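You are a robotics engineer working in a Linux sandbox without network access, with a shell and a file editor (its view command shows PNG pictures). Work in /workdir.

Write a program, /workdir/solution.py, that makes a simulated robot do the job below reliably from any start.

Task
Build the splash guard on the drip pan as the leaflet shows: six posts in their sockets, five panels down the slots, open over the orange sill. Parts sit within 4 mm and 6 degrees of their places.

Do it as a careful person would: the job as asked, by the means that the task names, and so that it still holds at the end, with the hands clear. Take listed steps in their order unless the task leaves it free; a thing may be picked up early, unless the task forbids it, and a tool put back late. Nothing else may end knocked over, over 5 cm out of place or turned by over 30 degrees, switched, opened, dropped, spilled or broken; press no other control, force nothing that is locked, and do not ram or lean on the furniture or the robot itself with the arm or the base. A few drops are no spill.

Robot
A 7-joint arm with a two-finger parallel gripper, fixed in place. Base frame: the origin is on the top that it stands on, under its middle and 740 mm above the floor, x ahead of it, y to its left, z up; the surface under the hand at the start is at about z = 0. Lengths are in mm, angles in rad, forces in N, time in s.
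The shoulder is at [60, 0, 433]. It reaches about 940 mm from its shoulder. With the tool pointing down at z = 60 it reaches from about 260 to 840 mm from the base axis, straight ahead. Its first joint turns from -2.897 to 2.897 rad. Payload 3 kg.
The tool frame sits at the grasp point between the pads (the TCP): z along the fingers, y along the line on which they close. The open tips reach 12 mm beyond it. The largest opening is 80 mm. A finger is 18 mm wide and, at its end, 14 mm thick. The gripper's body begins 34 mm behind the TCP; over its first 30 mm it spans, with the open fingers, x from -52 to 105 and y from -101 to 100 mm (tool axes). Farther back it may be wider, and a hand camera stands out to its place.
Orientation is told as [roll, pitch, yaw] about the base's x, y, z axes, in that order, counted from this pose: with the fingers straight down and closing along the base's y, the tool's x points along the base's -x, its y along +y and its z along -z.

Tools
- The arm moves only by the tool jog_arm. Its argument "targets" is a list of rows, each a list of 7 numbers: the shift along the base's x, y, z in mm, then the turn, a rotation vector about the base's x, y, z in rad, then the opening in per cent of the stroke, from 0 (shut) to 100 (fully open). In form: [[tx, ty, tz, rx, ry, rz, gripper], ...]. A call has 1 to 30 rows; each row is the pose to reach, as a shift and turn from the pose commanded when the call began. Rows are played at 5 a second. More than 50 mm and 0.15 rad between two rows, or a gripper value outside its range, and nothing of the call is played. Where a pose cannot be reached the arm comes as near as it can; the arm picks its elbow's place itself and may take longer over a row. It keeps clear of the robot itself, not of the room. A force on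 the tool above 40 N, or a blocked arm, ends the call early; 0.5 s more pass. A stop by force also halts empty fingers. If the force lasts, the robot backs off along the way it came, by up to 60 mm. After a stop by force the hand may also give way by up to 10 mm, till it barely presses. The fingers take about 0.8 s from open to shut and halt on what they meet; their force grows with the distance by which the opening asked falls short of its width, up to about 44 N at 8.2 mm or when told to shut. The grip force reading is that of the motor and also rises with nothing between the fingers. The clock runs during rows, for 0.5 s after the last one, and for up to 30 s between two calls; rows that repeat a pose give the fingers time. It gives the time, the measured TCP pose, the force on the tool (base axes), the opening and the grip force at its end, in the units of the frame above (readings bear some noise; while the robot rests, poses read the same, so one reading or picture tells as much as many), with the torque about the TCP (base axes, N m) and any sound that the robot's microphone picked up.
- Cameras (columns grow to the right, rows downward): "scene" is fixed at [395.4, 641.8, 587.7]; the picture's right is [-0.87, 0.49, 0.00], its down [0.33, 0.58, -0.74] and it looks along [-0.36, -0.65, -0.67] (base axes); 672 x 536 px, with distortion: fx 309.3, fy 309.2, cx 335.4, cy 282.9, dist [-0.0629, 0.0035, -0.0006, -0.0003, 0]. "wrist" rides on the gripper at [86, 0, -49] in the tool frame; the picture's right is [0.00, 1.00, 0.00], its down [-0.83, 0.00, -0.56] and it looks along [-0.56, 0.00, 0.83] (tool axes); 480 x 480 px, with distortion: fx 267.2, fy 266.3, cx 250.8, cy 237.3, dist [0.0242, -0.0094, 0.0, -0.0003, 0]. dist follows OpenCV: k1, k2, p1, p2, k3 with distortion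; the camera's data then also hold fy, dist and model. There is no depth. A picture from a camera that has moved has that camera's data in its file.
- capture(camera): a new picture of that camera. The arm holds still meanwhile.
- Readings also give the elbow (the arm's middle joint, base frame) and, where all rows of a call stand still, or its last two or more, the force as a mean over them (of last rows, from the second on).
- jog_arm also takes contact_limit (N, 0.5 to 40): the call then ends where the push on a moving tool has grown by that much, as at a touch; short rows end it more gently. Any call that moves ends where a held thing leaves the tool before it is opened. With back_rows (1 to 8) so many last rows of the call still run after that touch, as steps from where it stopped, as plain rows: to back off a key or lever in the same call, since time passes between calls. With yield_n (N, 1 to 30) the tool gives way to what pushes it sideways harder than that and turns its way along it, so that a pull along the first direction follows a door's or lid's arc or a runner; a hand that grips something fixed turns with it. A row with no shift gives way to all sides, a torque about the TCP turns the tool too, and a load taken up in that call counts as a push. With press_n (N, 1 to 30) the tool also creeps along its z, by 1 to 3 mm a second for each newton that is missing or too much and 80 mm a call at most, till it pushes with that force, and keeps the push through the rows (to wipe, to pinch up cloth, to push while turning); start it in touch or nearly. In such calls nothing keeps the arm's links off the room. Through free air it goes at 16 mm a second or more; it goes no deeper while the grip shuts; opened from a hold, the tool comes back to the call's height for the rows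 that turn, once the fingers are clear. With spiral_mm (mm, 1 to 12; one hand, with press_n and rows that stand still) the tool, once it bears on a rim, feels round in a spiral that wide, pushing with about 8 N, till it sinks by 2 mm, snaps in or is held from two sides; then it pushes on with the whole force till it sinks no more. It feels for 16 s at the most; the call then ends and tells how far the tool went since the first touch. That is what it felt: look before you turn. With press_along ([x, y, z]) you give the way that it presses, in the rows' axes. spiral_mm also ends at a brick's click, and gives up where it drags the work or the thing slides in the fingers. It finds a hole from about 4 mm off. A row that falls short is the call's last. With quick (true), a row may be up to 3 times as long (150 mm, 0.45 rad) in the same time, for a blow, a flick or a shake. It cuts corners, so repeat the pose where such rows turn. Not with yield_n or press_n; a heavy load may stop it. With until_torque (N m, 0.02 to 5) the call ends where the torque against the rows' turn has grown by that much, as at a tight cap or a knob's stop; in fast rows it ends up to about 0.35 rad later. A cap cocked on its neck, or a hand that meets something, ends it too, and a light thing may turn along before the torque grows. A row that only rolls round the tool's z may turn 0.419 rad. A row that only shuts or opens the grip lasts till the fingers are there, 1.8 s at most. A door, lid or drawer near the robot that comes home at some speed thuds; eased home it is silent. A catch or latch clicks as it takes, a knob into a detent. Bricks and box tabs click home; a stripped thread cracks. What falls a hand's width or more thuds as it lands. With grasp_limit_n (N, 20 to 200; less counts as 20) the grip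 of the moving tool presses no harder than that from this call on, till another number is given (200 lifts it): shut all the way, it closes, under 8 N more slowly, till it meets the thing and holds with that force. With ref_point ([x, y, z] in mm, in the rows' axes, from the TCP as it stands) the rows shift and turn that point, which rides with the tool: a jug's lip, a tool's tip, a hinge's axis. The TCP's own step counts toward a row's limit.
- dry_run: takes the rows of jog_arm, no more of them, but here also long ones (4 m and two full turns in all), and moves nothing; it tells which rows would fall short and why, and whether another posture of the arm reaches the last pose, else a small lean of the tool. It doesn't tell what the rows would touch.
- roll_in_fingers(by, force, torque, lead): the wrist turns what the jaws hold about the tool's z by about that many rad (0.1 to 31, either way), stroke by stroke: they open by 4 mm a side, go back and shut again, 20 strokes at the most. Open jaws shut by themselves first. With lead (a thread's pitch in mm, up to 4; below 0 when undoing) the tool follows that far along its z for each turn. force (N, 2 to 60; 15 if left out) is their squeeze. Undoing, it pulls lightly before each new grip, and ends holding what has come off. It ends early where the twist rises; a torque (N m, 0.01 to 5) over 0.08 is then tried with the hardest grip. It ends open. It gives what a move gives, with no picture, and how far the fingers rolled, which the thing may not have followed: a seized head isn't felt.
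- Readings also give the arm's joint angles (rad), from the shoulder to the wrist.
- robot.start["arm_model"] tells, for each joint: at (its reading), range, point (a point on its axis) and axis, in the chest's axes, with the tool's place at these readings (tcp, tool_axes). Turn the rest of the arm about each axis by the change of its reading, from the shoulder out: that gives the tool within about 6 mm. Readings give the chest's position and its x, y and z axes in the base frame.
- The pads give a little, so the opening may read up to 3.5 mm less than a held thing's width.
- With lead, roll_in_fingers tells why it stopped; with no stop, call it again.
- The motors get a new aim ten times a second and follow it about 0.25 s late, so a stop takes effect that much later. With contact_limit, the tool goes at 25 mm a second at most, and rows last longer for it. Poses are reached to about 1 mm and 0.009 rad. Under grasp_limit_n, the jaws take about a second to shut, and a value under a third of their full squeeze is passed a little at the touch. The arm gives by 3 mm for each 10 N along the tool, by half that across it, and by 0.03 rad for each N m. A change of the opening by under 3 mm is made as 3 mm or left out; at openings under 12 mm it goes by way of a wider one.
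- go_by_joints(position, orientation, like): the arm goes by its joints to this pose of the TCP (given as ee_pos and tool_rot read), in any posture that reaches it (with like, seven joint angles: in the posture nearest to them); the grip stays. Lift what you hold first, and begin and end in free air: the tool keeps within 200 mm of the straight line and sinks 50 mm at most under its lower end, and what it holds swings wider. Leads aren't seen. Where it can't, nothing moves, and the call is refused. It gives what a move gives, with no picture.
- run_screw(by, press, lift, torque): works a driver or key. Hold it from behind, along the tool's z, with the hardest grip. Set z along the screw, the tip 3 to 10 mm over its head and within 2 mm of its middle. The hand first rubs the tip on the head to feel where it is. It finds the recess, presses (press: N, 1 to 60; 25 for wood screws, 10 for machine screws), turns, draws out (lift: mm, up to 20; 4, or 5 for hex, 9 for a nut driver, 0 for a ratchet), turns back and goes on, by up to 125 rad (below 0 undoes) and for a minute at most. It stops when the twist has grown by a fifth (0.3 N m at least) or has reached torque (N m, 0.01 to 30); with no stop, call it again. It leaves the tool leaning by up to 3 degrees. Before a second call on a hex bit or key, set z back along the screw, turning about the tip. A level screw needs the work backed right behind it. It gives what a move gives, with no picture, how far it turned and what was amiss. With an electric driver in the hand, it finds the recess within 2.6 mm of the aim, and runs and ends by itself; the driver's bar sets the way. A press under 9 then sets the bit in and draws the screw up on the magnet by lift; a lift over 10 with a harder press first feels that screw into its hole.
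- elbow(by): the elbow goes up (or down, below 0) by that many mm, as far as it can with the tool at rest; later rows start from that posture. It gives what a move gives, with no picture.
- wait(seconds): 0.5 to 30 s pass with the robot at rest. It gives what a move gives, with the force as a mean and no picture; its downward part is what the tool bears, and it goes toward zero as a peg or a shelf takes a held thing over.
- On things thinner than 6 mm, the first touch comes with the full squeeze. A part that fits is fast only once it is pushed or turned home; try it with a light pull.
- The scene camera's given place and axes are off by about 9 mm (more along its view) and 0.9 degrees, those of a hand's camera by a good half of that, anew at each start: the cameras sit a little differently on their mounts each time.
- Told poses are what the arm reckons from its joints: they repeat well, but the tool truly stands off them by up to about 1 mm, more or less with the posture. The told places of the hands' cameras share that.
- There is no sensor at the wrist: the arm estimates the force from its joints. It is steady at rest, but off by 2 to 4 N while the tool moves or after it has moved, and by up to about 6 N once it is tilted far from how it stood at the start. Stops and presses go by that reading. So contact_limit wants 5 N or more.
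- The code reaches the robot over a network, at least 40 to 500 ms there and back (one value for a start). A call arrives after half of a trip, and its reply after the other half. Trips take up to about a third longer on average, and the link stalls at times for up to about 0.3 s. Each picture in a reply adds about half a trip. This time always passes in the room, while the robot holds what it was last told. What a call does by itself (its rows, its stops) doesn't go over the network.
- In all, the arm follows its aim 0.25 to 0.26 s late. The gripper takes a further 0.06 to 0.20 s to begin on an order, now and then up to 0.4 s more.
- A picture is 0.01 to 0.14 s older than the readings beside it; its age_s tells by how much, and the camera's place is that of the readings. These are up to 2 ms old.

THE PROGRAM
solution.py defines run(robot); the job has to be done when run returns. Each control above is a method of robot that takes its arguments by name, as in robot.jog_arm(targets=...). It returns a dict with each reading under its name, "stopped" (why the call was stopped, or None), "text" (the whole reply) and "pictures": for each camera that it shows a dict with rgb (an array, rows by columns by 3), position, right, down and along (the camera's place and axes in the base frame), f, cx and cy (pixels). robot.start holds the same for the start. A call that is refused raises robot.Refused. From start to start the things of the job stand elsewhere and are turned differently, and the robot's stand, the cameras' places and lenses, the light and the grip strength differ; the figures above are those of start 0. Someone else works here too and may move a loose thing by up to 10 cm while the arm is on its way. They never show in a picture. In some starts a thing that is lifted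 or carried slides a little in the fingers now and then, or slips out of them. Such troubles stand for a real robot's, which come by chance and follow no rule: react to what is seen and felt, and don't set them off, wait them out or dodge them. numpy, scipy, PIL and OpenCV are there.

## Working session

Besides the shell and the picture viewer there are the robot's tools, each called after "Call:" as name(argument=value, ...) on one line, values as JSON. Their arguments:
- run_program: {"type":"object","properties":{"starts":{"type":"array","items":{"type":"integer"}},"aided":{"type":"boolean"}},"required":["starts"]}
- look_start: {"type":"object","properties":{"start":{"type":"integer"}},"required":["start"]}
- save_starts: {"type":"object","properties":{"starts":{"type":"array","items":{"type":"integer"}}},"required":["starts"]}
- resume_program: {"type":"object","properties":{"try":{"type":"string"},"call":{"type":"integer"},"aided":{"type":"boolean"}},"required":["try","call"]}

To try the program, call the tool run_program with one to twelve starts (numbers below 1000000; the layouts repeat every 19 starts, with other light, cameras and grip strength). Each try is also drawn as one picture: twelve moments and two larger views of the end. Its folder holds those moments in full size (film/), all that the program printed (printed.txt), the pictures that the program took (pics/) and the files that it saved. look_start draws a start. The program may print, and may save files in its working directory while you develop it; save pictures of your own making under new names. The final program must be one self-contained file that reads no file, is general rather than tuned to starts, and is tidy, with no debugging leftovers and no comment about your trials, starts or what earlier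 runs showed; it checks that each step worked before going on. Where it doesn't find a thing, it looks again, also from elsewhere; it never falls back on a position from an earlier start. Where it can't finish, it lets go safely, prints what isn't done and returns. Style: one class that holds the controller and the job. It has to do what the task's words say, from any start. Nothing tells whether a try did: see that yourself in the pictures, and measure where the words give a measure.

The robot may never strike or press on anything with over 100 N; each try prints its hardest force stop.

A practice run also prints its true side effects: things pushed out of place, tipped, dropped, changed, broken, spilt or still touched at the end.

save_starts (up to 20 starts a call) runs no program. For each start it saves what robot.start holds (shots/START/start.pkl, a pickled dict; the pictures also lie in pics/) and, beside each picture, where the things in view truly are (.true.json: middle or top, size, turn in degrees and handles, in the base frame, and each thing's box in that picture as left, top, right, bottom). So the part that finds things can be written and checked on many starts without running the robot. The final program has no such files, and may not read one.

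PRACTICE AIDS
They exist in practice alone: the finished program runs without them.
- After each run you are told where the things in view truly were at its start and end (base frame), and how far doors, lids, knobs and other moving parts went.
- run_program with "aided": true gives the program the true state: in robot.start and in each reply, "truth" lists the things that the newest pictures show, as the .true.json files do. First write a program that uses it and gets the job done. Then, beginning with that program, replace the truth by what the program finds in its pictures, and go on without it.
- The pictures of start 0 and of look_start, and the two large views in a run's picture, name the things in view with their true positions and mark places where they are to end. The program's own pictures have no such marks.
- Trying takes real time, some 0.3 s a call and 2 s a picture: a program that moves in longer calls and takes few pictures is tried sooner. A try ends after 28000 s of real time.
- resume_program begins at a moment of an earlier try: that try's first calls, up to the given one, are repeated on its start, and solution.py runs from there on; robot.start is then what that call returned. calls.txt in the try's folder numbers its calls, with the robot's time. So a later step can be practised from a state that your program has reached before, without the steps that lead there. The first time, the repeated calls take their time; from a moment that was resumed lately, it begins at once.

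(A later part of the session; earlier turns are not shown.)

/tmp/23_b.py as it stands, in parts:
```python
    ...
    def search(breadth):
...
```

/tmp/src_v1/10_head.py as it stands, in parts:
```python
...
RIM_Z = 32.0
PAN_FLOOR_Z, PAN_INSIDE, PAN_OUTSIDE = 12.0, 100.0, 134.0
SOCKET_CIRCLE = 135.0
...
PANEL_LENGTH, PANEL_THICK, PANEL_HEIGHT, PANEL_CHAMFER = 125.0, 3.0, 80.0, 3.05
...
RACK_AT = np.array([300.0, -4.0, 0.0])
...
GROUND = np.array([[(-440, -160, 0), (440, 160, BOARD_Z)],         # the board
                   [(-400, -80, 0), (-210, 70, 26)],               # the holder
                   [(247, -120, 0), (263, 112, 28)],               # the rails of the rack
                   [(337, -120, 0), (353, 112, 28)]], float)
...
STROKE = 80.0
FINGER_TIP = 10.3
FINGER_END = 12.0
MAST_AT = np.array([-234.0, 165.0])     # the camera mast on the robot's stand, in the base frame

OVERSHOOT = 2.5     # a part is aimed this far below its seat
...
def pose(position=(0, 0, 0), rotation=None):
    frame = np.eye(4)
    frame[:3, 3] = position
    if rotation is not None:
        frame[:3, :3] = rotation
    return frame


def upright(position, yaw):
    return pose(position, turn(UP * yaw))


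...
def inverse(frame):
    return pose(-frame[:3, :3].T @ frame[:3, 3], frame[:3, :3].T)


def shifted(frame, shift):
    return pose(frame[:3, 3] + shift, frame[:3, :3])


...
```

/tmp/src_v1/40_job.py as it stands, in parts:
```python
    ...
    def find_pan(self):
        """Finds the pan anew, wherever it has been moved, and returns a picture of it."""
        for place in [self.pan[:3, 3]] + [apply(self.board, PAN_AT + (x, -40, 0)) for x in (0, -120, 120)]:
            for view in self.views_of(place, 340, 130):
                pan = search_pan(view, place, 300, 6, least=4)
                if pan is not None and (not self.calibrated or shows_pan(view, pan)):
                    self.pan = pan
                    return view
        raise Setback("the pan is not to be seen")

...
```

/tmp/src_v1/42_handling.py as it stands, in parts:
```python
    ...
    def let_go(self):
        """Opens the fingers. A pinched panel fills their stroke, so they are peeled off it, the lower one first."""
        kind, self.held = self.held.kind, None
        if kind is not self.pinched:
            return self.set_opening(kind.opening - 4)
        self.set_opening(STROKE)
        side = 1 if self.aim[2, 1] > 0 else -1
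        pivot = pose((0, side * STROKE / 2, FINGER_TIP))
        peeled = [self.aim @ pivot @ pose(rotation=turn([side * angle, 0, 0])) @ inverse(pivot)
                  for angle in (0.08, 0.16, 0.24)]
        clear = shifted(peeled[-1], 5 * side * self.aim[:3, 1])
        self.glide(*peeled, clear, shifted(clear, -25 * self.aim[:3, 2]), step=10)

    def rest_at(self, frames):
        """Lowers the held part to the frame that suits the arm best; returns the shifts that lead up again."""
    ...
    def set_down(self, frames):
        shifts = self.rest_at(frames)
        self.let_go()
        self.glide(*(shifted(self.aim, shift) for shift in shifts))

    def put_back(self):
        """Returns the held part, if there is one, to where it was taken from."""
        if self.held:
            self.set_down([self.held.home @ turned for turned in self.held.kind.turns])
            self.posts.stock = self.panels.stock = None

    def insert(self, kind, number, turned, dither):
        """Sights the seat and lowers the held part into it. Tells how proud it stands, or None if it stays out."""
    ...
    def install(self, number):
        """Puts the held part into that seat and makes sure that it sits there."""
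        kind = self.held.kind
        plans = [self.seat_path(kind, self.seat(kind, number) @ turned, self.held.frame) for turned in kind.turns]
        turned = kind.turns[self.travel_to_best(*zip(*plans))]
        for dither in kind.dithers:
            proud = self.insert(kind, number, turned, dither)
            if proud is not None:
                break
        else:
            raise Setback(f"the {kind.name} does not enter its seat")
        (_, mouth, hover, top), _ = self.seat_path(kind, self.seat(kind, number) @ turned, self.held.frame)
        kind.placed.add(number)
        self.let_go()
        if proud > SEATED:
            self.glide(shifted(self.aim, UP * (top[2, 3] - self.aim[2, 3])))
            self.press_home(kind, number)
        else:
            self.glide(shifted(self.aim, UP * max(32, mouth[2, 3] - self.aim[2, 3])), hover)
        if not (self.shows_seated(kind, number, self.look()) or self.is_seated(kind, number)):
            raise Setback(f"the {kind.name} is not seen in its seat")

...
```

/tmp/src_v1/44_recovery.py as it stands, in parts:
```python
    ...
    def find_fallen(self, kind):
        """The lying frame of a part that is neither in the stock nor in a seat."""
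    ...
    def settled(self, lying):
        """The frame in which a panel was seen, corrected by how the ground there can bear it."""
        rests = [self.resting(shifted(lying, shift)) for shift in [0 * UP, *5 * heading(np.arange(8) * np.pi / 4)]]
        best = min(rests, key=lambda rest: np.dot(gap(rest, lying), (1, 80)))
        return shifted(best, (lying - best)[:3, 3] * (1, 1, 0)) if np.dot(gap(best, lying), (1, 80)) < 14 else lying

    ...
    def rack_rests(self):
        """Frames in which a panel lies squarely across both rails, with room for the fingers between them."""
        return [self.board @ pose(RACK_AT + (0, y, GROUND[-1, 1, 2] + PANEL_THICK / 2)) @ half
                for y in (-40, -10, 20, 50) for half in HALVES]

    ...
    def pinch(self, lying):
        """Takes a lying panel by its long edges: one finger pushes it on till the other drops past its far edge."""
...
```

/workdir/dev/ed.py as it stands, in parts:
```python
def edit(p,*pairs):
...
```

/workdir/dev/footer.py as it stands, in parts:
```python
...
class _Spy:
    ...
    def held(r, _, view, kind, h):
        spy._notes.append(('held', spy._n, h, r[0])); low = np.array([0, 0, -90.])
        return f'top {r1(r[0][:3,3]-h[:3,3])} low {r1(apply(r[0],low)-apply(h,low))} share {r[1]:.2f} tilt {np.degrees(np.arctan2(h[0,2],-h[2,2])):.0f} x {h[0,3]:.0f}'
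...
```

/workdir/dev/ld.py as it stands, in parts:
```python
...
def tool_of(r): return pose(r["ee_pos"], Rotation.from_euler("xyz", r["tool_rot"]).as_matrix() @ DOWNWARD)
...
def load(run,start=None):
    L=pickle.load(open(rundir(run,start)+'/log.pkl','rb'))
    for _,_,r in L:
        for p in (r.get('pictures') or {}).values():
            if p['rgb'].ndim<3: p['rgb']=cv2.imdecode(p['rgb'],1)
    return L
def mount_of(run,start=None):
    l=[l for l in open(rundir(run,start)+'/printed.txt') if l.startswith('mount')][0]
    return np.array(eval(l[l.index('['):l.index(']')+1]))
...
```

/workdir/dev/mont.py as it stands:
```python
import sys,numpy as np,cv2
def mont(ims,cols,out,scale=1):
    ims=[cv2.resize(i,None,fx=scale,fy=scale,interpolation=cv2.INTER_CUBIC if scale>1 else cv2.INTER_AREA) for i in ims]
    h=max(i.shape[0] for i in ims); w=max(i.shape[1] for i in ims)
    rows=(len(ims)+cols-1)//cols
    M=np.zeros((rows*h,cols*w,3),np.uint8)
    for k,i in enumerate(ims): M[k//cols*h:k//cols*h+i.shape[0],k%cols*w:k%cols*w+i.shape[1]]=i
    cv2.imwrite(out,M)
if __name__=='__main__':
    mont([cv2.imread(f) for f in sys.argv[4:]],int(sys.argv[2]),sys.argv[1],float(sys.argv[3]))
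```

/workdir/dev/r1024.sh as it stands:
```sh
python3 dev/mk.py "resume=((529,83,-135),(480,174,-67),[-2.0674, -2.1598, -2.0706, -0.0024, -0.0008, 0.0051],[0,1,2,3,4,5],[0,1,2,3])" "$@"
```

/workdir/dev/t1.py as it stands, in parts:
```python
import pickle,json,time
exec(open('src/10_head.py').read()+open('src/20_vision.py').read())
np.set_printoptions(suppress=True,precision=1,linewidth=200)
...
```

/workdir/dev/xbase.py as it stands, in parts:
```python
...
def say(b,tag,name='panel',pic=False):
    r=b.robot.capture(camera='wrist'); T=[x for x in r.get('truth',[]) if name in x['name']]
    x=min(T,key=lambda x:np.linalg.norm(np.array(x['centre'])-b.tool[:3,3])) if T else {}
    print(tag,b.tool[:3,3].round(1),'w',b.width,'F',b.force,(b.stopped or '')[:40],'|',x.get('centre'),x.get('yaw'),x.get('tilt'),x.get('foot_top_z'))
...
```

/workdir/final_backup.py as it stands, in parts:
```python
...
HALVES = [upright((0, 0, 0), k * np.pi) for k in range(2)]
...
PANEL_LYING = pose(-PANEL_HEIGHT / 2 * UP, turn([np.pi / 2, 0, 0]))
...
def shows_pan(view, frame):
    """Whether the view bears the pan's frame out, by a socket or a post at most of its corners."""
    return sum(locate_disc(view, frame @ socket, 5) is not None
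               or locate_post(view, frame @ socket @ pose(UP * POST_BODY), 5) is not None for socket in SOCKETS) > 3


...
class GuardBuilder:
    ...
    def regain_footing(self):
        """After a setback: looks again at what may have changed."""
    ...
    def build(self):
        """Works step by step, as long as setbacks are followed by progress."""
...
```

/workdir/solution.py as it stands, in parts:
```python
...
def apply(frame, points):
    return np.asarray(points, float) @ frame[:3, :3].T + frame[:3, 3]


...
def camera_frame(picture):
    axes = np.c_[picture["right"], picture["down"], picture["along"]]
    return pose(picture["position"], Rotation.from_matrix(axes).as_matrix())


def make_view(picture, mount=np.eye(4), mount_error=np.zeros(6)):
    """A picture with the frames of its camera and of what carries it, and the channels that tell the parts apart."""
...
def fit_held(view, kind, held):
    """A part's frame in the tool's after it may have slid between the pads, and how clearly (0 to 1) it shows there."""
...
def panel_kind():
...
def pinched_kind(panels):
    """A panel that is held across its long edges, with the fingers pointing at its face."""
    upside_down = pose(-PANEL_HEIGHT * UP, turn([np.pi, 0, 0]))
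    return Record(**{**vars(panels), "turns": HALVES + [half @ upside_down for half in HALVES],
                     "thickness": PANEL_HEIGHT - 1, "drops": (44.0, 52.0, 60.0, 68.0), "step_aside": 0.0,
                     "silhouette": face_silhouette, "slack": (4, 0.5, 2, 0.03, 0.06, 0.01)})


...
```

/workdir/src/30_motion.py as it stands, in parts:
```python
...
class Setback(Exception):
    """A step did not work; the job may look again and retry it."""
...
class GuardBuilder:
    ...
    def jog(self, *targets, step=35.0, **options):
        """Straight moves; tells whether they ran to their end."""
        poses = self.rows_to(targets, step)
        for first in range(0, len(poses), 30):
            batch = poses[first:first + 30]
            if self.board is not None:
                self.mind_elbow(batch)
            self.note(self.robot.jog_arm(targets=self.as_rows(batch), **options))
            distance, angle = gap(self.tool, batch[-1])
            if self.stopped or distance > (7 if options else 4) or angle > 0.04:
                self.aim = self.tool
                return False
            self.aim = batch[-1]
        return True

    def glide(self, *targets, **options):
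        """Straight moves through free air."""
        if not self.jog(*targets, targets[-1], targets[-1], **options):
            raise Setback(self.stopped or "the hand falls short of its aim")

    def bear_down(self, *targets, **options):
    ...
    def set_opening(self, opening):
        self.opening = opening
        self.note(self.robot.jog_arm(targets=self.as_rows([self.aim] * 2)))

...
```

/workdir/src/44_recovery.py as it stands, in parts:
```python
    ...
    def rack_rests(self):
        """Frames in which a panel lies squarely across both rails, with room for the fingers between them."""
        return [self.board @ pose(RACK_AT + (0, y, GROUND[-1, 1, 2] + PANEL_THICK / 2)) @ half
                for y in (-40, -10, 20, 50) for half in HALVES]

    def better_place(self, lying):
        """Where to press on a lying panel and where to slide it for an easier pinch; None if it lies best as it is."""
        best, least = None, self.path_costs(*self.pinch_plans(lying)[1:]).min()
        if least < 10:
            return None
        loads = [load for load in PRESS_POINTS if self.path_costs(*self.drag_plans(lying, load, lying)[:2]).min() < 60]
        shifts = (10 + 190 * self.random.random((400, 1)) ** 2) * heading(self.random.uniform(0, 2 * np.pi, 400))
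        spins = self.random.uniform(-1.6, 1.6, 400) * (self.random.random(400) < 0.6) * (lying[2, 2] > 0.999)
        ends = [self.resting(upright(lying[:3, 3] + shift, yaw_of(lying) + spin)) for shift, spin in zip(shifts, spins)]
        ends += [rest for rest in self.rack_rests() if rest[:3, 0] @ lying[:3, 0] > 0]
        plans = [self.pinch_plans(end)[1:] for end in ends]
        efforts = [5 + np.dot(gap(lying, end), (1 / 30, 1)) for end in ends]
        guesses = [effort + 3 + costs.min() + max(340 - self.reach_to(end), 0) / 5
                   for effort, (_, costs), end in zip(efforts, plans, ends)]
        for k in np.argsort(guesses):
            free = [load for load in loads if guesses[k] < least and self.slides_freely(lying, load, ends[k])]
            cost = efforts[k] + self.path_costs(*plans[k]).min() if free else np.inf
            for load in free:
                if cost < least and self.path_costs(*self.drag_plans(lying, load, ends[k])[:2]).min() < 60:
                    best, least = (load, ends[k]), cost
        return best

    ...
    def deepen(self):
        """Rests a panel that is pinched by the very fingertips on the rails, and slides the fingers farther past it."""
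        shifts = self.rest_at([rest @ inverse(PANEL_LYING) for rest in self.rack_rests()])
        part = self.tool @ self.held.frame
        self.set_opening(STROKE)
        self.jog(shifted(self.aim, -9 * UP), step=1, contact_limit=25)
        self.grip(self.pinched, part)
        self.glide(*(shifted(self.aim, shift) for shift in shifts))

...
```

```bash
cd /workdir && cat dev/ed.py && cp -r src src_v2 && python3 - <<'E'
import sys; sys.path.insert(0,'dev')
from ed import edit
edit('src/10_head.py',
 ("PAN_FLOOR_Z, PAN_INSIDE, PAN_OUTSIDE = 12.0,","PAN_FLOOR_Z, PAN_INSIDE, PAN_OUTSIDE = 14.0,"),
 ("FINGER_END = 12.0\n","FINGER_END = 12.0\nGIVE = 0.3                              # how far the arm yields to a newton\n"))
edit('src/30_motion.py',
 ("""            if self.stopped or distance > (7 if options else 4) or angle > 0.04:
""","""            if self.stopped or distance > (6 if options else 3) + GIVE * np.linalg.norm(self.force) or angle > 0.04:
"""),
 ('''        """Straight moves through free air."""
        if not self.jog(*targets, targets[-1], targets[-1], **options):
            raise Setback(self.stopped or "the hand falls short of its aim")
''','''        """Straight moves through free air. If they end beside their aim, the rest is made up once."""
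        settle = [targets[-1]] * 2
        if not self.jog(*targets, *settle, **options) and (self.stopped or not self.jog(*settle, **options)):
            raise Setback(self.stopped or "the hand falls short of its aim")
'''))
edit('src/40_job.py',
 ("""                if pan is not None and (not self.calibrated or shows_pan(view, pan)):
""","""                if pan is None and self.calibrated:     # a fallen part may hide the sill
                    pan = self.pan
                if pan is not None and (not self.calibrated or shows_pan(view, pan)):
"""))
edit('src/42_handling.py',
 ('''        """Opens the fingers. A pinched panel fills their stroke, so they are peeled off it, the lower one first."""
        kind, self.held = self.held.kind, None
        if kind is not self.pinched:
            return self.set_opening(kind.opening - 4)
''','''        """Opens the fingers. A pinched panel fills their stroke: they are peeled off it, then shut to feel it gone."""
        held, self.held = self.held, None
        if held.kind is not self.pinched:
            return self.set_opening(held.kind.opening - 4)
'''),
 ("pivot = pose((0, side * STROKE / 2, FINGER_TIP))","pivot = pose((0, self.aim[2, 1] * STROKE / 2, FINGER_TIP))"),
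 ('''        self.glide(*peeled, clear, shifted(clear, -25 * self.aim[:3, 2]), step=10)
''','''        self.jog(*peeled, clear, shifted(clear, -35 * self.aim[:3, 2]), step=10)
        self.set_opening(0)
        if abs(self.width - held.kind.thickness) < 2:
            self.held = held
            raise Setback("the panel stays between the fingers")
'''),
 ('''        """Returns the held part, if there is one, to where it was taken from."""
        if self.held:
            self.set_down([self.held.home @ turned for turned in self.held.kind.turns])
''','''        """Returns the held part, if there is one, to where it was taken from; a pinched panel is laid on the rack."""
        if self.held:
            homes = [self.held.home @ turned for turned in self.held.kind.turns]
            self.set_down(self.rack_rests() if self.held.kind is self.pinched else homes)
'''),
 ("""        kind.placed.add(number)
        self.let_go()
""","""        self.let_go()
        kind.placed.add(number)
"""))
edit('src/44_recovery.py',
 ('''        return [self.board @ pose(RACK_AT + (0, y, GROUND[-1, 1, 2] + PANEL_THICK / 2)) @ half
                for y in (-40, -10, 20, 50) for half in HALVES]
''','''        return [self.board @ pose(RACK_AT + (0, y, GROUND[-1, 1, 2] + PANEL_THICK / 2)) @ half @ inverse(PANEL_LYING)
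                for y in (-40, -10, 20, 50) for half in HALVES]
'''),
 ("ends += [rest for rest in self.rack_rests() if rest[:3, 0] @ lying[:3, 0] > 0]","ends += [rest @ PANEL_LYING for rest in self.rack_rests() if rest[:3, 0] @ lying[:3, 0] > 0]"),
 ("shifts = self.rest_at([rest @ inverse(PANEL_LYING) for rest in self.rack_rests()])","shifts = self.rest_at(self.rack_rests())"))
E
python3 dev/wrap.py
cat > dev/x_putback.py <<'E'

def experiment(b):
    b.opening=0
    r=b.robot.capture(camera='wrist'); x=min([x for x in r['truth'] if 'panel' in x['name']],key=lambda x:np.linalg.norm(np.array(x['centre'])-b.tool[:3,3]))
    part=upright(x['centre'],np.radians(x['yaw']))@inverse(PANEL_LYING)
    b.held=Record(kind=b.pinched,frame=inverse(b.tool)@part,home=part)
    print(b.held.frame)
    for k in range(3):
        try:
            b.put_back()
        except Setback as e: print('SETBACK',e)
        say(b,'after')
        if b.held: continue
        b.panels.stock=[]
        lying=b.settled(b.find_fallen(b.panels)); b.pinch(lying); say(b,'pinched')
    b.install(4); say(b,'installed')
E
sh dev/r1024.sh extra=dev/x_putback.py; tail -3 runs/068_start1024/calls.txt
```

```text
def edit(p,*pairs):
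    s=open(p).read()
    for a,b in pairs:
        if isinstance(a,tuple):
            i=s.index(a[0]); j=s.index(a[1],i) if a[1] else len(s); s=s[:i]+b+s[j:]
        else:
            assert a in s,(p,a); s=s.replace(a,b)
    open(p,'w').write(s)
DROPS=[]
STOP=99
RESUME=((529,83,-135),(480,174,-67),[-2.0674, -2.1598, -2.0706, -0.0024, -0.0008, 0.0051],[0,1,2,3,4,5],[0,1,2,3])
602 1311.9 s capture
603 1313.5 s go_by_joints
604 1313.7 s capture
```

Call:
resume_program(try="068_start1024", call=584, aided=true)

```text
start 1024: the program ran to its end; ended at 1363 s after 36 calls; force stops 1, the hardest at 40 N; side effects: none; picture: runs/069_start1024/film.png
truly, at the start (base frame, mm): hexagonal drip pan middle [479.0, 174.0, 27.0], turned -67.0 degrees; slotted corner post middle [755.0, 380.0, 60.0], turned -135.0 degrees; slotted corner post middle [709.0, 334.0, 60.0], turned -110.0 degrees; slotted corner post middle [663.0, 288.0, 60.0], turned -85.0 degrees; slotted corner post middle [819.0, 317.0, 60.0], turned -60.0 degrees; slotted corner post middle [773.0, 271.0, 60.0], turned -35.0 degrees; slotted corner post middle [727.0, 225.0, 60.0], turned -10.0 degrees; guard panel middle [246.0, -58.0, 48.0], turned -135.0 degrees; guard panel middle [280.0, -92.0, 48.0], turned -135.0 degrees; guard panel middle [314.0, -126.0, 48.0], turned -135.0 degrees; guard panel middle [348.0, -160.0, 48.0], turned -135.0 degrees; guard panel middle [382.0, -194.0, 48.0], turned -135.0 degrees; splash guard kit board middle [529.0, 83.0, 14.0], turned -135.0 degrees
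truly, at the end (base frame, mm): hexagonal drip pan middle [507.0, 160.0, 27.0], turned -65.0 degrees; slotted corner post middle [372.0, 171.0, 66.0], turned 55.0 degrees; slotted corner post middle [430.0, 49.0, 66.0], turned 115.0 degrees; slotted corner post middle [564.0, 37.0, 66.0], turned 175.0 degrees; slotted corner post middle [450.0, 282.0, 66.0], turned -125.0 degrees; slotted corner post middle [584.0, 271.0, 66.0], turned -65.0 degrees; slotted corner post middle [642.0, 148.0, 66.0], turned -5.0 degrees; guard panel middle [517.0, 276.0, 72.0], turned -5.0 degrees; guard panel middle [613.0, 209.0, 72.0], turned -65.0 degrees; guard panel middle [497.0, 43.0, 72.0], turned -5.0 degrees; guard panel middle [482.0, -27.0, 10.0], turned 157.0 degrees; guard panel middle [603.0, 93.0, 72.0], turned -125.0 degrees; splash guard kit board middle [529.0, 83.0, 14.0], turned -135.0 degrees; splash guard leaflet middle [718.0, -106.0, 133.0], turned -135.0 degrees
```

```bash
cd /workdir && grep -v '^  #' runs/069_start1024/printed.txt | cut -c1-220 | grep -v '^ *$'; grep '^  #' runs/069_start1024/printed.txt | head -12 | cut -c1-150
```

```text
[[   0.373   -0.002    0.928 -151.709]
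 [   0.928   -0.      -0.373  -14.166]
 [   0.001    1.       0.002  116.497]
 [   0.       0.       0.       1.   ]]
SETBACK the elbow would touch the shelf
after [ 388.4 -289.1  176. ] w 0.0 F [-0.1  0.1 -1.1]  | [482.0, -27.0, 10.0] 157.0 90 [8.0, 11.0]
search_fallen@22 n=3 ([481.1, -25.6, 9.3], [1.4, -1.3, 156.6]) mark 0.33 truth ([482.0, -27.0, 10.0], 90, 157.0)
search_fallen@30 n=3 ([481.2, -27.6, 11.8], [-0.8, 1.8, 155.0]) mark 0.82 truth ([482.0, -27.0, 10.0], 90, 157.0)
search_fallen@36 n=3 ([482.2, -26.6, 11.0], [-4.3, -0.6, 156.5]) mark 0.85 truth ([482.0, -27.0, 10.0], 90, 157.0)
Traceback (most recent call last):
  File "solution.py", line 2100, in run
    try: _run(spy)
         ~~~~^^^^^
  File "solution.py", line 2015, in run
    if 'experiment' in globals(): return experiment(b)
                                         ~~~~~~~~~~^^^
  File "solution.py", line 2032, in experiment
    lying=b.settled(b.find_fallen(b.panels)); b.pinch(lying); say(b,'pinched')
                                              ~~~~~~~^^^^^^^
  File "solution.py", line 2066, in new
    r = old(*a, **k)
  File "solution.py", line 1736, in pinch
    choice = self.travel_to_best(paths, costs)
  File "solution.py", line 1160, in travel_to_best
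    raise OutOfReach("no posture of the arm gets there")
<run_path>.OutOfReach: no posture of the arm gets there
cpu 41
  #1 capture {'camera': 'wrist'}
  #2 go_ t=1284.3 p=[380.8, -115.0, 196.9] F=[1.8, 1.2, -1.8] w=0.0 q=[-0.06, -0.02, -0.31, 2.84, 0.84, 0.45, -2.22] dq=0.12 
  #3 go_ t=1286.4 p=[339.2, -199.0, 301.3] F=[0.7, 1.1, -0.8] w=0.0 q=[-0.9, -0.48, 0.34, 2.94, 0.29, 0.56, -2.14] dq=0.06 
  #4 go_ t=1288.0 p=[298.3, -222.4, 265.9] F=[2.5, 0.4, 0.3] w=0.0 q=[-1.38, -0.46, 0.77, 2.94, 0.6, 0.59, -2.49] dq=0.09 
  #5 go_ t=1289.3 p=[229.4, -234.5, 259.9] F=[2.3, 0.9, -0.7] w=0.0 q=[-1.59, -0.48, 0.7, 2.94, 0.64, 0.82, -2.41] dq=0.09 
  #6 go_ t=1292.0 p=[143.1, -218.4, 177.8] F=[2.1, 1.7, -0.4] w=0.0 q=[-2.7, 0.29, 1.24, 2.8, -0.1, 0.92, -2.33] dq=0.02 
  #7 go_ t=1294.4 p=[382.1, -291.9, 253.1] F=[-0.2, 1.5, -0.6] w=0.0 q=[-2.35, 1.1, 1.57, 2.5, -1.28, 1.2, -1.87] dq=0.04 
  #8 dry_run every row is in reach
  #9 jog t=1296.3 p=[381.4, -291.9, 176.3] F=[0.8, -0.5, 0.4] w=0.0 q=[-2.24, 1.14, 1.35, 2.48, -1.46, 1.1, -1.81] 
  #10 jog t=1298.8 p=[382.1, -292.6, 141.6] F=[0.9, 0.8, -0.2] w=0.0 q=[-2.19, 1.17, 1.25, 2.45, -1.54, 1.06, -1.78] 
  #11 jog t=1300.5 p=[382.0, -292.6, 141.1] F=[0.7, 0.7, -0.5] w=80.1 q=[-2.19, 1.17, 1.25, 2.45, -1.54, 1.06, -1.78] 
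  #12 jog t=1302.8 p=[388.6, -289.1, 176.3] F=[-0.1, 0.0, -1.1] w=80.1 q=[-2.05, 1.04, 1.34, 2.4, -1.4, 1.28, -1.72] 
```

```bash
cd /workdir && cat > dev/x_putback.py <<'E'

def experiment(b):
    G=GuardBuilder; install=G.install; n=[0]
    def i(s,number):
        n[0]+=1
        if n[0]<=3: say(s,'holding'); raise Setback('DEV')
        return install(s,number)
    G.install=i
    pb=G.put_back
    def p(s):
        pb(s); say(s,'after put_back')
    G.put_back=p
    b.regain_footing(); b.build()
E
sh dev/r1024.sh extra=dev/x_putback.py
```

```text
DROPS=[]
STOP=99
RESUME=((529,83,-135),(480,174,-67),[-2.0674, -2.1598, -2.0706, -0.0024, -0.0008, 0.0051],[0,1,2,3,4,5],[0,1,2,3])
```

Call:
resume_program(try="066_start1024", call=256, aided=true)

```text
start 1024: the program ran to its end; ended at 1536 s after 473 calls; force stops 1, the hardest at 40 N; side effects: none; picture: runs/070_start1024/film.png
truly, at the start (base frame, mm): hexagonal drip pan middle [479.0, 174.0, 27.0], turned -67.0 degrees; slotted corner post middle [755.0, 380.0, 60.0], turned -135.0 degrees; slotted corner post middle [709.0, 334.0, 60.0], turned -110.0 degrees; slotted corner post middle [663.0, 288.0, 60.0], turned -85.0 degrees; slotted corner post middle [819.0, 317.0, 60.0], turned -60.0 degrees; slotted corner post middle [773.0, 271.0, 60.0], turned -35.0 degrees; slotted corner post middle [727.0, 225.0, 60.0], turned -10.0 degrees; guard panel middle [246.0, -58.0, 48.0], turned -135.0 degrees; guard panel middle [280.0, -92.0, 48.0], turned -135.0 degrees; guard panel middle [314.0, -126.0, 48.0], turned -135.0 degrees; guard panel middle [348.0, -160.0, 48.0], turned -135.0 degrees; guard panel middle [382.0, -194.0, 48.0], turned -135.0 degrees; splash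 guard kit board middle [529.0, 83.0, 14.0], turned -135.0 degrees
truly, at the end (base frame, mm): hexagonal drip pan middle [472.0, 180.0, 27.0], turned -67.0 degrees; slotted corner post middle [338.0, 197.0, 66.0], turned 53.0 degrees; slotted corner post middle [391.0, 73.0, 66.0], turned 113.0 degrees; slotted corner post middle [525.0, 56.0, 66.0], turned 173.0 degrees; slotted corner post middle [420.0, 305.0, 66.0], turned -127.0 degrees; slotted corner post middle [554.0, 288.0, 66.0], turned -67.0 degrees; slotted corner post middle [606.0, 164.0, 66.0], turned -7.0 degrees; guard panel middle [488.0, 296.0, 72.0], turned -7.0 degrees; guard panel middle [581.0, 225.0, 72.0], turned -67.0 degrees; guard panel middle [459.0, 64.0, 72.0], turned -7.0 degrees; guard panel middle [378.0, 250.0, 72.0], turned 53.0 degrees; guard panel middle [566.0, 110.0, 72.0], turned -127.0 degrees; splash guard kit board middle [526.0, 85.0, 14.0], turned -135.0 degrees
```

```bash
cd /workdir && grep -v '^  #' runs/070_start1024/printed.txt | cut -c1-200 | grep -v '^ *$'
```

```text
find_pan@3 [-0.8, 1.0, 0.0] [0.0, 0.0, 0.0]
inspect@3 {0, 1, 2, 3, 4, 5} {0, 1, 2, 3}
survey_rack@9 []
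search_fallen@19 n=3 ([295.2, -339.1, 9.7], [-3.4, 5.0, -138.3]) mark 0.68 truth ([294.0, -341.0, 7.0], 90, -137.0)
search_fallen@27 n=3 ([294.4, -340.5, 8.6], [-1.0, 4.4, -137.4]) mark 0.97 truth ([294.0, -341.0, 7.0], 90, -137.0)
sight_corners@30 3:[-1.3, 0.4] 4:[-1.4, 0.1] 5:[-1.4, 0.2]
Setback: the other finger does not get beside the panel.
find_pan@45 [-0.6, 0.8, 0.0] [0.0, 0.0, -0.1]
inspect@45 {0, 1, 2, 3, 4, 5} {0, 1, 2, 3}
survey_rack@50 []
search_fallen@57 n=3 ([283.0, -328.5, 9.1], [-1.8, 4.8, -137.3]) mark 0.97 truth ([282.0, -329.0, 7.0], 90, -137.0)
search_fallen@63 n=3 ([283.1, -328.2, 7.5], [-0.1, -4.4, 42.9]) mark 0.98 truth ([282.0, -329.0, 7.0], 90, -137.0)
drag@70 w=0.0
survey_rack@74 []
search_fallen@80 n=3 ([333.1, -230.5, 27.5], [-1.2, 15.5, -135.4]) mark 1.00 truth ([333.0, -231.0, 27.0], 90, -135.0)
search_fallen@86 n=3 ([334.0, -231.2, 29.2], [0.9, -16.5, 45.1]) mark 1.00 truth ([333.0, -231.0, 27.0], 90, -135.0)
drag@93 w=0.0
survey_rack@97 []
search_fallen@103 n=3 ([349.2, -199.1, 29.1], [-0.6, -16.4, -135.2]) mark 1.00 truth ([349.0, -198.0, 26.0], 90, -135.0)
search_fallen@109 n=3 ([348.8, -198.7, 28.6], [1.1, 15.9, 45.4]) mark 1.00 truth ([349.0, -198.0, 26.0], 90, -135.0)
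drag@116 w=0.0
survey_rack@120 []
search_fallen@126 n=3 ([362.0, -192.0, 31.3], [-0.2, 0.9, 44.9]) mark 1.00 truth ([362.0, -191.0, 30.0], 90, -135.0)
search_fallen@132 n=3 ([362.5, -192.3, 31.8], [0.4, -0.7, -134.5]) mark 1.00 truth ([362.0, -191.0, 30.0], 90, -135.0)
sight_corners@135 3:[-1.1, 0.2] 4:[-1.2, -0.3] 5:[-1.0, -0.4]
fit_held@145 top [1.1, -0.0, -3.0] low [1.0, -0.0, -2.9] share 0.73 tilt -38 x 0
pinch@145 w=79.2
holding [ 367.9 -197.3  153.3] w 79.2 F [ 2.5 -0.4 -1.1]  | [368.0, -197.0, 153.0] -135.0 97 [147.0, 160.0]
Setback: DEV.
set_down@156 w=0.0
put_back@156 done
after put_back [ 356.1 -165.5  170.9] w 0.0 F [ 0.7 -0.2 -2.5]  | [353.0, -163.0, 30.0] -135.0 90 [28.0, 31.0]
find_pan@159 [-1.9, 0.4, 0.0] [0.0, 0.0, 0.1]
inspect@159 {0, 1, 2, 3, 4, 5} {0, 1, 2, 3}
survey_rack@163 []
search_fallen@170 n=3 ([352.7, -163.3, 31.3], [1.1, -0.0, 44.9]) mark 1.00 truth ([353.0, -163.0, 30.0], 90, -135.0)
search_fallen@176 n=3 ([353.1, -162.4, 31.1], [0.3, -0.1, -134.8]) mark 1.00 truth ([353.0, -163.0, 30.0], 90, -135.0)
sight_corners@178 1:[-2.1, -1.3] 2:[-1.3, -1.8] 4:[-1.1, -1.1] 5:[-1.2, -0.7]
fit_held@189 top [0.7, 0.1, 1.6] low [0.8, 0.1, 1.4] share 0.78 tilt 55 x -0
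pinch@189 w=78.9
holding [ 358.9 -167.7  153.4] w 78.9 F [ 1.9  0.6 -0.9]  | [358.0, -168.0, 148.0] -135.0 97 [142.0, 155.0]
Setback: DEV.
set_down@200 w=0.0
put_back@200 done
after put_back [ 343.4 -157.3  175.4] w 0.0 F [ 0.1  1.4 -0.7]  | [348.0, -162.0, 30.0] -135.0 90 [28.0, 31.0]
find_pan@204 [-1.5, -0.5, 0.0] [0.0, 0.0, -0.2]
inspect@204 {0, 1, 2, 3, 4, 5} {0, 1, 2, 3}
survey_rack@209 []
search_fallen@216 n=3 ([348.1, -161.8, 31.1], [0.0, -1.1, -134.8]) mark 1.00 truth ([348.0, -162.0, 30.0], 90, -135.0)
search_fallen@222 n=3 ([348.4, -161.7, 30.7], [-0.4, -0.7, -134.6]) mark 1.00 truth ([348.0, -162.0, 30.0], 90, -135.0)
sight_corners@225 4:[-1.2, -1.7] 5:[-0.6, -1.9]
fit_held@236 top [1.8, 0.1, -2.8] low [1.7, 0.1, -2.6] share 0.76 tilt -31 x 0
pinch@236 w=79.2
holding [ 353.9 -167.   153. ] w 79.2 F [ 0.9  0.6 -2.2]  | [353.0, -167.0, 152.0] -135.0 97 [146.0, 159.0]
Setback: DEV.
set_down@247 w=0.0
put_back@247 done
after put_back [ 346.  -154.8  171.6] w 0.0 F [ 0.2  0.5 -1.4]  | [348.0, -159.0, 30.0] -135.0 90 [28.0, 31.0]
find_pan@251 [-2.0, 0.1, 0.0] [0.0, 0.0, -0.0]
inspect@251 {0, 1, 2, 3, 4, 5} {0, 1, 2, 3}
survey_rack@256 []
search_fallen@264 n=3 ([348.3, -157.9, 31.0], [0.8, -0.3, -135.3]) mark 1.00 truth ([348.0, -159.0, 30.0], 90, -135.0)
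search_fallen@270 n=3 ([348.1, -158.2, 31.5], [-0.7, 0.3, 44.8]) mark 1.00 truth ([348.0, -159.0, 30.0], 90, -135.0)
sight_corners@273 4:[-1.0, -1.8] 5:[-0.9, -1.7]
fit_held@284 top [1.4, 0.1, -3.3] low [1.4, 0.1, -3.1] share 0.73 tilt 1 x 0
pinch@284 w=79.2
fit_held@290 top [0.1, 0.1, 0.0] low [0.2, 0.1, -0.3] share 0.73 tilt -1 x 1
insert@294 OUT
fit_held@296 top [-0.0, 0.0, 0.0] low [-0.1, 0.0, -0.0] share 0.74 tilt -127 x 1
insert@300 OUT
fit_held@302 top [0.0, -0.0, -0.0] low [-0.1, -0.0, -0.0] share 0.73 tilt -160 x 1
insert@306 OUT
fit_held@308 top [0.1, 0.0, -0.0] low [-0.1, 0.0, 0.0] share 0.77 tilt 157 x 1
insert@312 OUT
fit_held@314 top [-0.1, 0.0, 0.0] low [-0.1, 0.0, 0.0] share 0.76 tilt 116 x 2
insert@318 OUT
fit_held@320 top [-0.0, 0.0, 0.0] low [-0.2, 0.0, -0.1] share 0.75 tilt 114 x 1
insert@324 OUT
fit_held@326 top [0.0, -0.0, -0.0] low [-0.0, -0.0, 0.0] share 0.76 tilt 123 x 1
insert@330 OUT
fit_held@332 top [-0.1, -0.0, 0.1] low [-0.1, -0.0, 0.0] share 0.76 tilt 112 x 1
insert@336 OUT
Setback: the panel does not enter its seat.
set_down@350 w=60.0
put_back@350 done
after put_back [ 349.6 -159.9  136.1] w 60.0 F [ 1.2 -0.3 -1.8]  | [343.0, -153.0, 143.0] -136.0 99 [135.0, 150.0]
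find_pan@360 [-1.3, -2.6, 0.0] [0.0, 0.0, -0.6]
inspect@370 {0, 1, 2, 3, 4, 5} {0, 1, 2, 3}
survey_rack@375 []
ODD 376 ['heard: thud', 'stopped: the held thing left the tool; the commanded pose is now the measured one']
Setback: the held thing left the tool; the commanded pose is now the measured one.
find_pan@380 [-0.1, -0.7, 0.0] [0.0, 0.0, 0.1]
inspect@380 {0, 1, 2, 3, 4, 5} {0, 1, 2, 3}
survey_rack@386 []
search_fallen@396 n=3 ([345.3, -151.9, 27.8], [-1.1, -0.9, -79.8]) mark 1.00 truth ([345.0, -153.0, 30.0], 90, -79.0)
search_fallen@402 n=3 ([346.4, -152.9, 30.9], [0.1, -0.0, 101.0]) mark 1.00 truth ([345.0, -153.0, 30.0], 90, -79.0)
drag@409 w=60.0
survey_rack@414 []
search_fallen@420 n=3 ([362.5, -159.4, 31.3], [-1.1, 0.3, 36.2]) mark 1.00 truth ([363.0, -160.0, 30.0], 90, -144.0)
search_fallen@428 n=3 ([362.9, -159.8, 31.2], [0.8, -0.7, -143.8]) mark 1.00 truth ([363.0, -160.0, 30.0], 90, -144.0)
sight_corners@431 4:[-0.2, -0.9] 5:[-0.4, -1.2]
fit_held@442 top [1.6, 0.1, -2.4] low [1.5, 0.1, -2.4] share 0.73 tilt -35 x 0
pinch@442 w=79.2
fit_held@447 top [0.1, 0.1, -0.1] low [0.1, 0.1, -0.0] share 0.73 tilt 148 x 2
insert@449 proud 41.6
lower@459 press 0.9
Setback: the panel is not seen in its seat.
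find_pan@471 [-1.8, -8.0, 0.0] [0.0, 0.0, 0.2]
inspect@471 {0, 1, 2, 3, 4, 5} {0, 1, 2, 3, 4}
find_pan@473 [0.3, -0.4, 0.0] [0.0, 0.0, 0.2]
inspect@473 {0, 1, 2, 3, 4, 5} {0, 1, 2, 3, 4}
The splash guard is built.
cpu 367
```

```bash
cd /workdir && cat > dev/tr.py <<'E'
"""python3 dev/tr.py RUN START a b [a b ...]: calls with the truth of the panel nearest to the tool, and of the pan"""
exec(open('/workdir/dev/ld.py').read())
L=load(sys.argv[1],sys.argv[2]); R=list(map(int,sys.argv[3:]))
for a,b in zip(R[::2],R[1::2]):
  for n in range(a,b+1):
    name,kw,r=L[n]
    if 'ee_pos' not in r: continue
    T=r.get('truth') or []
    P=[x for x in T if 'panel' in x['name']]; x=min(P,key=lambda x:np.linalg.norm(np.array(x['centre'])-r['ee_pos'])) if P else {}
    pan=[x['centre'][:2] for x in T if 'drip' in x['name']]
    print(n,name[:3],r['ee_pos'],np.round(r['tool_rot'],2),'F',np.round(r['wrist_force']),'w',r['gripper_width'],(r['stopped'] or '')[15:18],'|',np.array(x.get('centre',0)),x.get('yaw'),x.get('tilt'),np.array(pan).ravel())
E
python3 dev/tr.py 70 1024 285 301 336 351 444 460
```

```text
285 go_ [429.4, -122.4, 186.0] [0.26 0.21 1.57] F [ 0.  0. -2.] w 79.2  | [ 429. -123.  186.] -90.0 105 [478. 176.]
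286 go_ [510.2, -69.9, 238.9] [0.56 0.39 2.39] F [-1.  0. -2.] w 79.2  | [510. -70. 239.] -43.0 120 [478. 176.]
287 go_ [387.6, 243.2, 238.3] [ 1.57  0.   -2.21] F [-2.  1. -0.] w 79.2  | [388. 243. 238.] 53.0 180 [478. 176.]
289 jog [387.2, 242.1, 178.9] [ 1.57  0.   -2.21] F [-1.  1.  0.] w 79.2  | [387. 242. 179.] 53.0 180 [478. 176.]
291 jog [387.5, 241.6, 163.5] [ 1.57  0.   -2.21] F [-1.  2.  1.] w 79.2  | [388. 242. 163.] 53.0 180 [478. 176.]
292 jog [387.7, 241.5, 157.0] [ 1.57  0.   -2.21] F [-1.  2.  2.] w 79.2 4:  | [388. 242. 157.] 53.0 180 [478. 176.]
293 jog [388.1, 241.5, 157.0] [ 1.57  0.   -2.21] F [-2.  2.  2.] w 79.2 2:  | [388. 242. 157.] 53.0 180 [478. 176.]
294 jog [387.1, 242.2, 171.1] [ 1.57 -0.   -2.21] F [-2.  2.  0.] w 79.2  | [387. 242. 171.] 53.0 180 [478. 176.]
295 jog [386.6, 243.0, 179.1] [ 1.57 -0.   -2.21] F [-1.  2. -1.] w 79.2  | [387. 243. 179.] 53.0 180 [478. 176.]
297 jog [386.9, 242.7, 163.6] [ 1.57 -0.   -2.21] F [-1.  1.  2.] w 79.2  | [387. 243. 164.] 53.0 180 [478. 176.]
298 jog [387.0, 242.0, 157.2] [ 1.58  0.   -2.22] F [-2.  2.  2.] w 79.2 4:  | [387. 242. 157.] 53.0 180 [478. 176.]
299 jog [387.1, 242.4, 157.2] [ 1.58  0.   -2.22] F [-2.  2.  3.] w 79.2 2:  | [387. 242. 157.] 53.0 180 [478. 176.]
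300 jog [386.8, 242.3, 171.4] [ 1.57 -0.   -2.2 ] F [-1.  2. -1.] w 79.2  | [387. 242. 171.] 54.0 180 [478. 176.]
301 jog [387.0, 242.3, 178.1] [ 1.57 -0.   -2.2 ] F [-2.  2. -1.] w 79.2  | [387. 242. 178.] 54.0 180 [478. 176.]
336 jog [389.4, 245.4, 171.6] [ 1.57  0.02 -2.21] F [-1.  2. -1.] w 79.2  | [389. 245. 171.] 53.0 179 [478. 176.]
337 jog [389.6, 244.6, 215.0] [ 1.57  0.02 -2.21] F [-1.  2.  0.] w 79.2  | [389. 245. 215.] 53.0 179 [478. 176.]
338 go_ [536.9, -4.4, 261.7] [0.21 0.52 2.89] F [ 0.  2. -1.] w 79.2  | [537.  -4. 262.] -14.0 100 [478. 176.]
339 go_ [512.7, -49.0, 223.6] [0.1  0.36 2.35] F [ 1.  2. -0.] w 79.2  | [513. -49. 224.] -45.0 96 [478. 176.]
340 go_ [469.5, -95.9, 187.6] [0.08 0.2  1.83] F [2. 1. 0.] w 79.2  | [469. -96. 188.] -75.0 94 [478. 176.]
341 go_ [411.2, -134.0, 156.4] [0.07 0.09 1.3 ] F [ 2. -0.  0.] w 79.2  | [ 411. -134.  156.] -105.0 94 [478. 176.]
342 go_ [350.2, -161.0, 134.2] [0.   0.01 0.78] F [ 2.  2. -0.] w 79.2  | [ 350. -161.  134.] -135.0 90 [478. 176.]
344 jog [350.7, -161.0, 57.5] [0.   0.01 0.78] F [ 0.  1. -1.] w 79.2  | [ 350. -161.   58.] -135.0 90 [478. 176.]
345 jog [351.1, -160.6, 29.5] [0.   0.01 0.78] F [2. 0. 1.] w 79.2 9:  | [ 351. -161.   30.] -135.0 90 [478. 176.]
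346 jog [351.1, -161.0, 29.5] [0.   0.01 0.78] F [ 1.  0. -0.] w 79.2 2:  | [ 351. -161.   30.] -135.0 90 [478. 176.]
347 jog [351.1, -160.9, 29.5] [0.   0.01 0.78] F [ 1.  0. -1.] w 80.1  | [ 351. -161.   30.] -135.0 90 [478. 176.]
348 jog [349.5, -159.4, 29.3] [-0.17  0.    0.78] F [ 1.  0. -1.] w 80.1 4:  | [ 349. -160.   30.] -135.0 90 [478. 176.]
349 jog [349.6, -159.0, 29.1] [-0.18  0.    0.78] F [ 0. -0.  0.] w 60.0  | [ 343. -153.   36.] -136.0 99 [478. 176.]
350 jog [349.6, -159.9, 136.1] [-0.18  0.    0.78] F [ 1. -0. -2.] w 60.0  | [ 343. -153.  143.] -136.0 99 [478. 176.]
444 go_ [384.4, 245.6, 238.1] [ 1.57  0.   -2.22] F [-1.  2. -1.] w 79.2  | [385. 246. 238.] 53.0 0 [478. 176.]
446 jog [385.5, 245.1, 178.6] [ 1.57 -0.   -2.21] F [-1.  2.  1.] w 79.2  | [386. 245. 179.] 53.0 0 [478. 176.]
448 jog [385.2, 245.2, 163.8] [ 1.57 -0.   -2.21] F [-0.  2.  0.] w 79.2  | [386. 245. 164.] 53.0 0 [478. 176.]
449 jog [385.2, 245.2, 113.4] [ 1.57 -0.   -2.22] F [-2.  1.  1.] w 79.2  | [386. 245. 113.] 53.0 0 [478. 176.]
450 jog [385.2, 245.2, 113.3] [ 1.57  0.   -2.22] F [-2.  1.  2.] w 80.1  | [385. 245. 113.] 53.0 0 [478. 176.]
451 jog [349.7, 271.7, 121.9] [ 1.33  0.   -2.22] F [-1.  1.  1.] w 80.1  | [378. 250.  72.] 53.0 0 [472. 180.]
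452 jog [349.7, 271.6, 121.8] [ 1.33  0.   -2.22] F [-1.  1.  1.] w 0.0  | [378. 250.  72.] 53.0 0 [472. 180.]
453 jog [349.8, 271.3, 237.8] [ 1.33  0.   -2.22] F [-1.  2.  0.] w 0.0  | [378. 250.  72.] 53.0 0 [472. 180.]
454 jog [349.8, 271.3, 237.7] [ 1.33  0.   -2.22] F [-1.  2.  0.] w 0.0  | [378. 250.  72.] 53.0 0 [472. 180.]
455 go_ [380.5, 291.1, 221.9] [0.14 0.12 2.87] F [-1. -0. -2.] w 0.0  | [378. 250.  72.] 53.0 0 [472. 180.]
456 go_ [385.5, 246.8, 232.2] [-0.   -0.    2.49] F [ 1.  1. -1.] w 0.0  | [378. 250.  72.] 53.0 0 [472. 180.]
458 jog [385.4, 246.9, 207.4] [-0.   -0.    2.49] F [ 1. -0.  1.] w 0.0  | [378. 250.  72.] 53.0 0 [472. 180.]
459 jog [385.9, 247.7, 123.2] [-0.   -0.    2.49] F [-0.  0. 10.] w 0.0  | [378. 251.  71.] 53.0 0 [472. 181.]
460 jog [384.9, 247.4, 232.6] [-0.   -0.    2.49] F [ 1.  1. -3.] w 0.0  | [378. 250.  72.] 53.0 0 [472. 180.]
```

```bash
cd /workdir && cat > dev/t_face.py <<'E'
exec(open('/workdir/dev/ld.py').read())
import os,re
pk=pinched_kind(panel_kind())
out=[]
for d in sorted(glob.glob('/workdir/runs/*/notes.pkl')):
    run,st=map(int,re.findall(r'\d+',d)[:2])
    if run<40: continue
    N=[x for x in pickle.load(open(d,'rb')) if abs(x[2][2,1])>0.9]
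    if not N: continue
    L=load(run,st); sol=open(os.path.dirname(d)+'/solution.py').read(); m=re.search(r'RESUME=(\(.*)',sol)
    me=np.array(eval(m[1])[2]) if m else mount_of(run,st)
    last=-99
    for _,n,h,new in N:
        if n-last<8: last=n; continue
        last=n
        pic=L[n][2]['pictures']['wrist']; tool=tool_of(L[n-1][2])
        v=make_view(pic,inverse(tool)@camera_frame(pic),me)
        T=[]
        for k in range(n-1,min(n+8,len(L))):
            r=L[k][2]
            if 'ee_pos' in r and r['gripper_width']>77 and r['grip_force']>20:
                P=[x for x in r.get('truth') or [] if 'panel' in x['name'] and np.linalg.norm(np.array(x['centre'])-r['ee_pos'])<25]
                if P: T.append(apply(inverse(tool_of(r)),P[0]['centre']))
        f,mark=fit_held(v,pk,h); c=lambda f:(f@PANEL_LYING)[:3,3]
        if T: print(run,st,n,'true',np.mean(T,0).round(1),'prior',c(h).round(1),'err',(c(f)-np.mean(T,0)).round(1),'tilt',np.degrees((f@PANEL_LYING)[:2,2]).round(1),round(mark,2))
E
python3 dev/t_face.py
```

```text
42 49 88 true [-1.1 -0.3  5.4] prior [-0.   0.   1.9] err [ 0.2  0.5 -2.2] tilt [ 0.4 -0.2] 0.73
43 38 66 true [-1.6 -0.2 -0.8] prior [-0. -0.  2.] err [ 1.4  0.8 -1.3] tilt [-3.1 -1.9] 0.7
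55 118 409 true [0.3 0.1 0.1] prior [-0.  0.  2.] err [ 0.7 -0.  -1.6] tilt [ 0.6 -0.6] 0.69
55 122 275 true [ 0.5 -0.2  0.2] prior [0.  0.  1.8] err [ 1.   0.3 -1.2] tilt [0.2 0.1] 0.75
56 125 261 true [-4.5  0.3 -0.8] prior [ 0.  -0.   2.6] err [ 6.1  0.  -1.9] tilt [ 0.2 -1.1] 0.77
56 128 311 true [-2.2  0.  -0.5] prior [-0. -0.  0.] err [ 1.2  0.3 -1.4] tilt [11.7 -0.4] 0.8
56 130 260 true [1.  0.  1.2] prior [-0.  -0.   2.2] err [-0.6  0.3 -1.5] tilt [-0.1 -0.1] 0.73
56 131 313 true [-0.5  0.   0.1] prior [-0.   0.   1.8] err [ 0.9  0.1 -1.2] tilt [0.4 0.2] 0.77
56 133 410 true [ 1.4 -0.4  0.6] prior [-0.   0.   1.9] err [ 1.1  0.6 -1.7] tilt [ 0.6 -0.2] 0.69
58 127 143 true [ 0.3 -0.5  1.1] prior [-0.   0.   1.9] err [ 1.   0.9 -1.8] tilt [ 0.3 -0.3] 0.71
59 127 79 true [ 0.2  0.2 -0. ] prior [-0.  -0.   1.3] err [ 0.8  0.3 -1.6] tilt [0.1 0.1] 0.75
61 138 124 true [-0.3  0.1 -2.3] prior [-0.1  0.  -0.4] err [-1.  -0.2 -0.9] tilt [-11.3  -0.1] 0.75
63 133 111 true [0.4 0.  1. ] prior [-0.   0.   1.9] err [ 1.5  0.  -1.9] tilt [ 0.3 -0.2] 0.76
68 1024 328 true [-1.2  0.3  2. ] prior [ 0.2 -0.2  1.4] err [ 1.3 -0.3 -1.8] tilt [ 0.4 -0.1] 0.75
70 1024 145 true [-0.   0.2  0.1] prior [ 0.  -0.   1.6] err [ 1.4  0.  -1.1] tilt [0.4 0. ] 0.73
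70 1024 189 true [-0.6 -0.1  4.7] prior [-0.  -0.   1.7] err [ 1.5  0.4 -1.5] tilt [0.1 0.1] 0.77
70 1024 236 true [0.9 0.4 0.8] prior [0.  0.  1.9] err [ 0.9 -0.4 -1.3] tilt [0.4 0.1] 0.76
70 1024 284 true [0.3 0.  0. ] prior [-0.  -0.   1.6] err [ 1.1  0.1 -1.6] tilt [ 0.3 -0.1] 0.73
70 1024 442 true [0.6 0.1 0.6] prior [0.  0.  1.4] err [ 1.   0.1 -1.6] tilt [ 0.4 -0.1] 0.73
```

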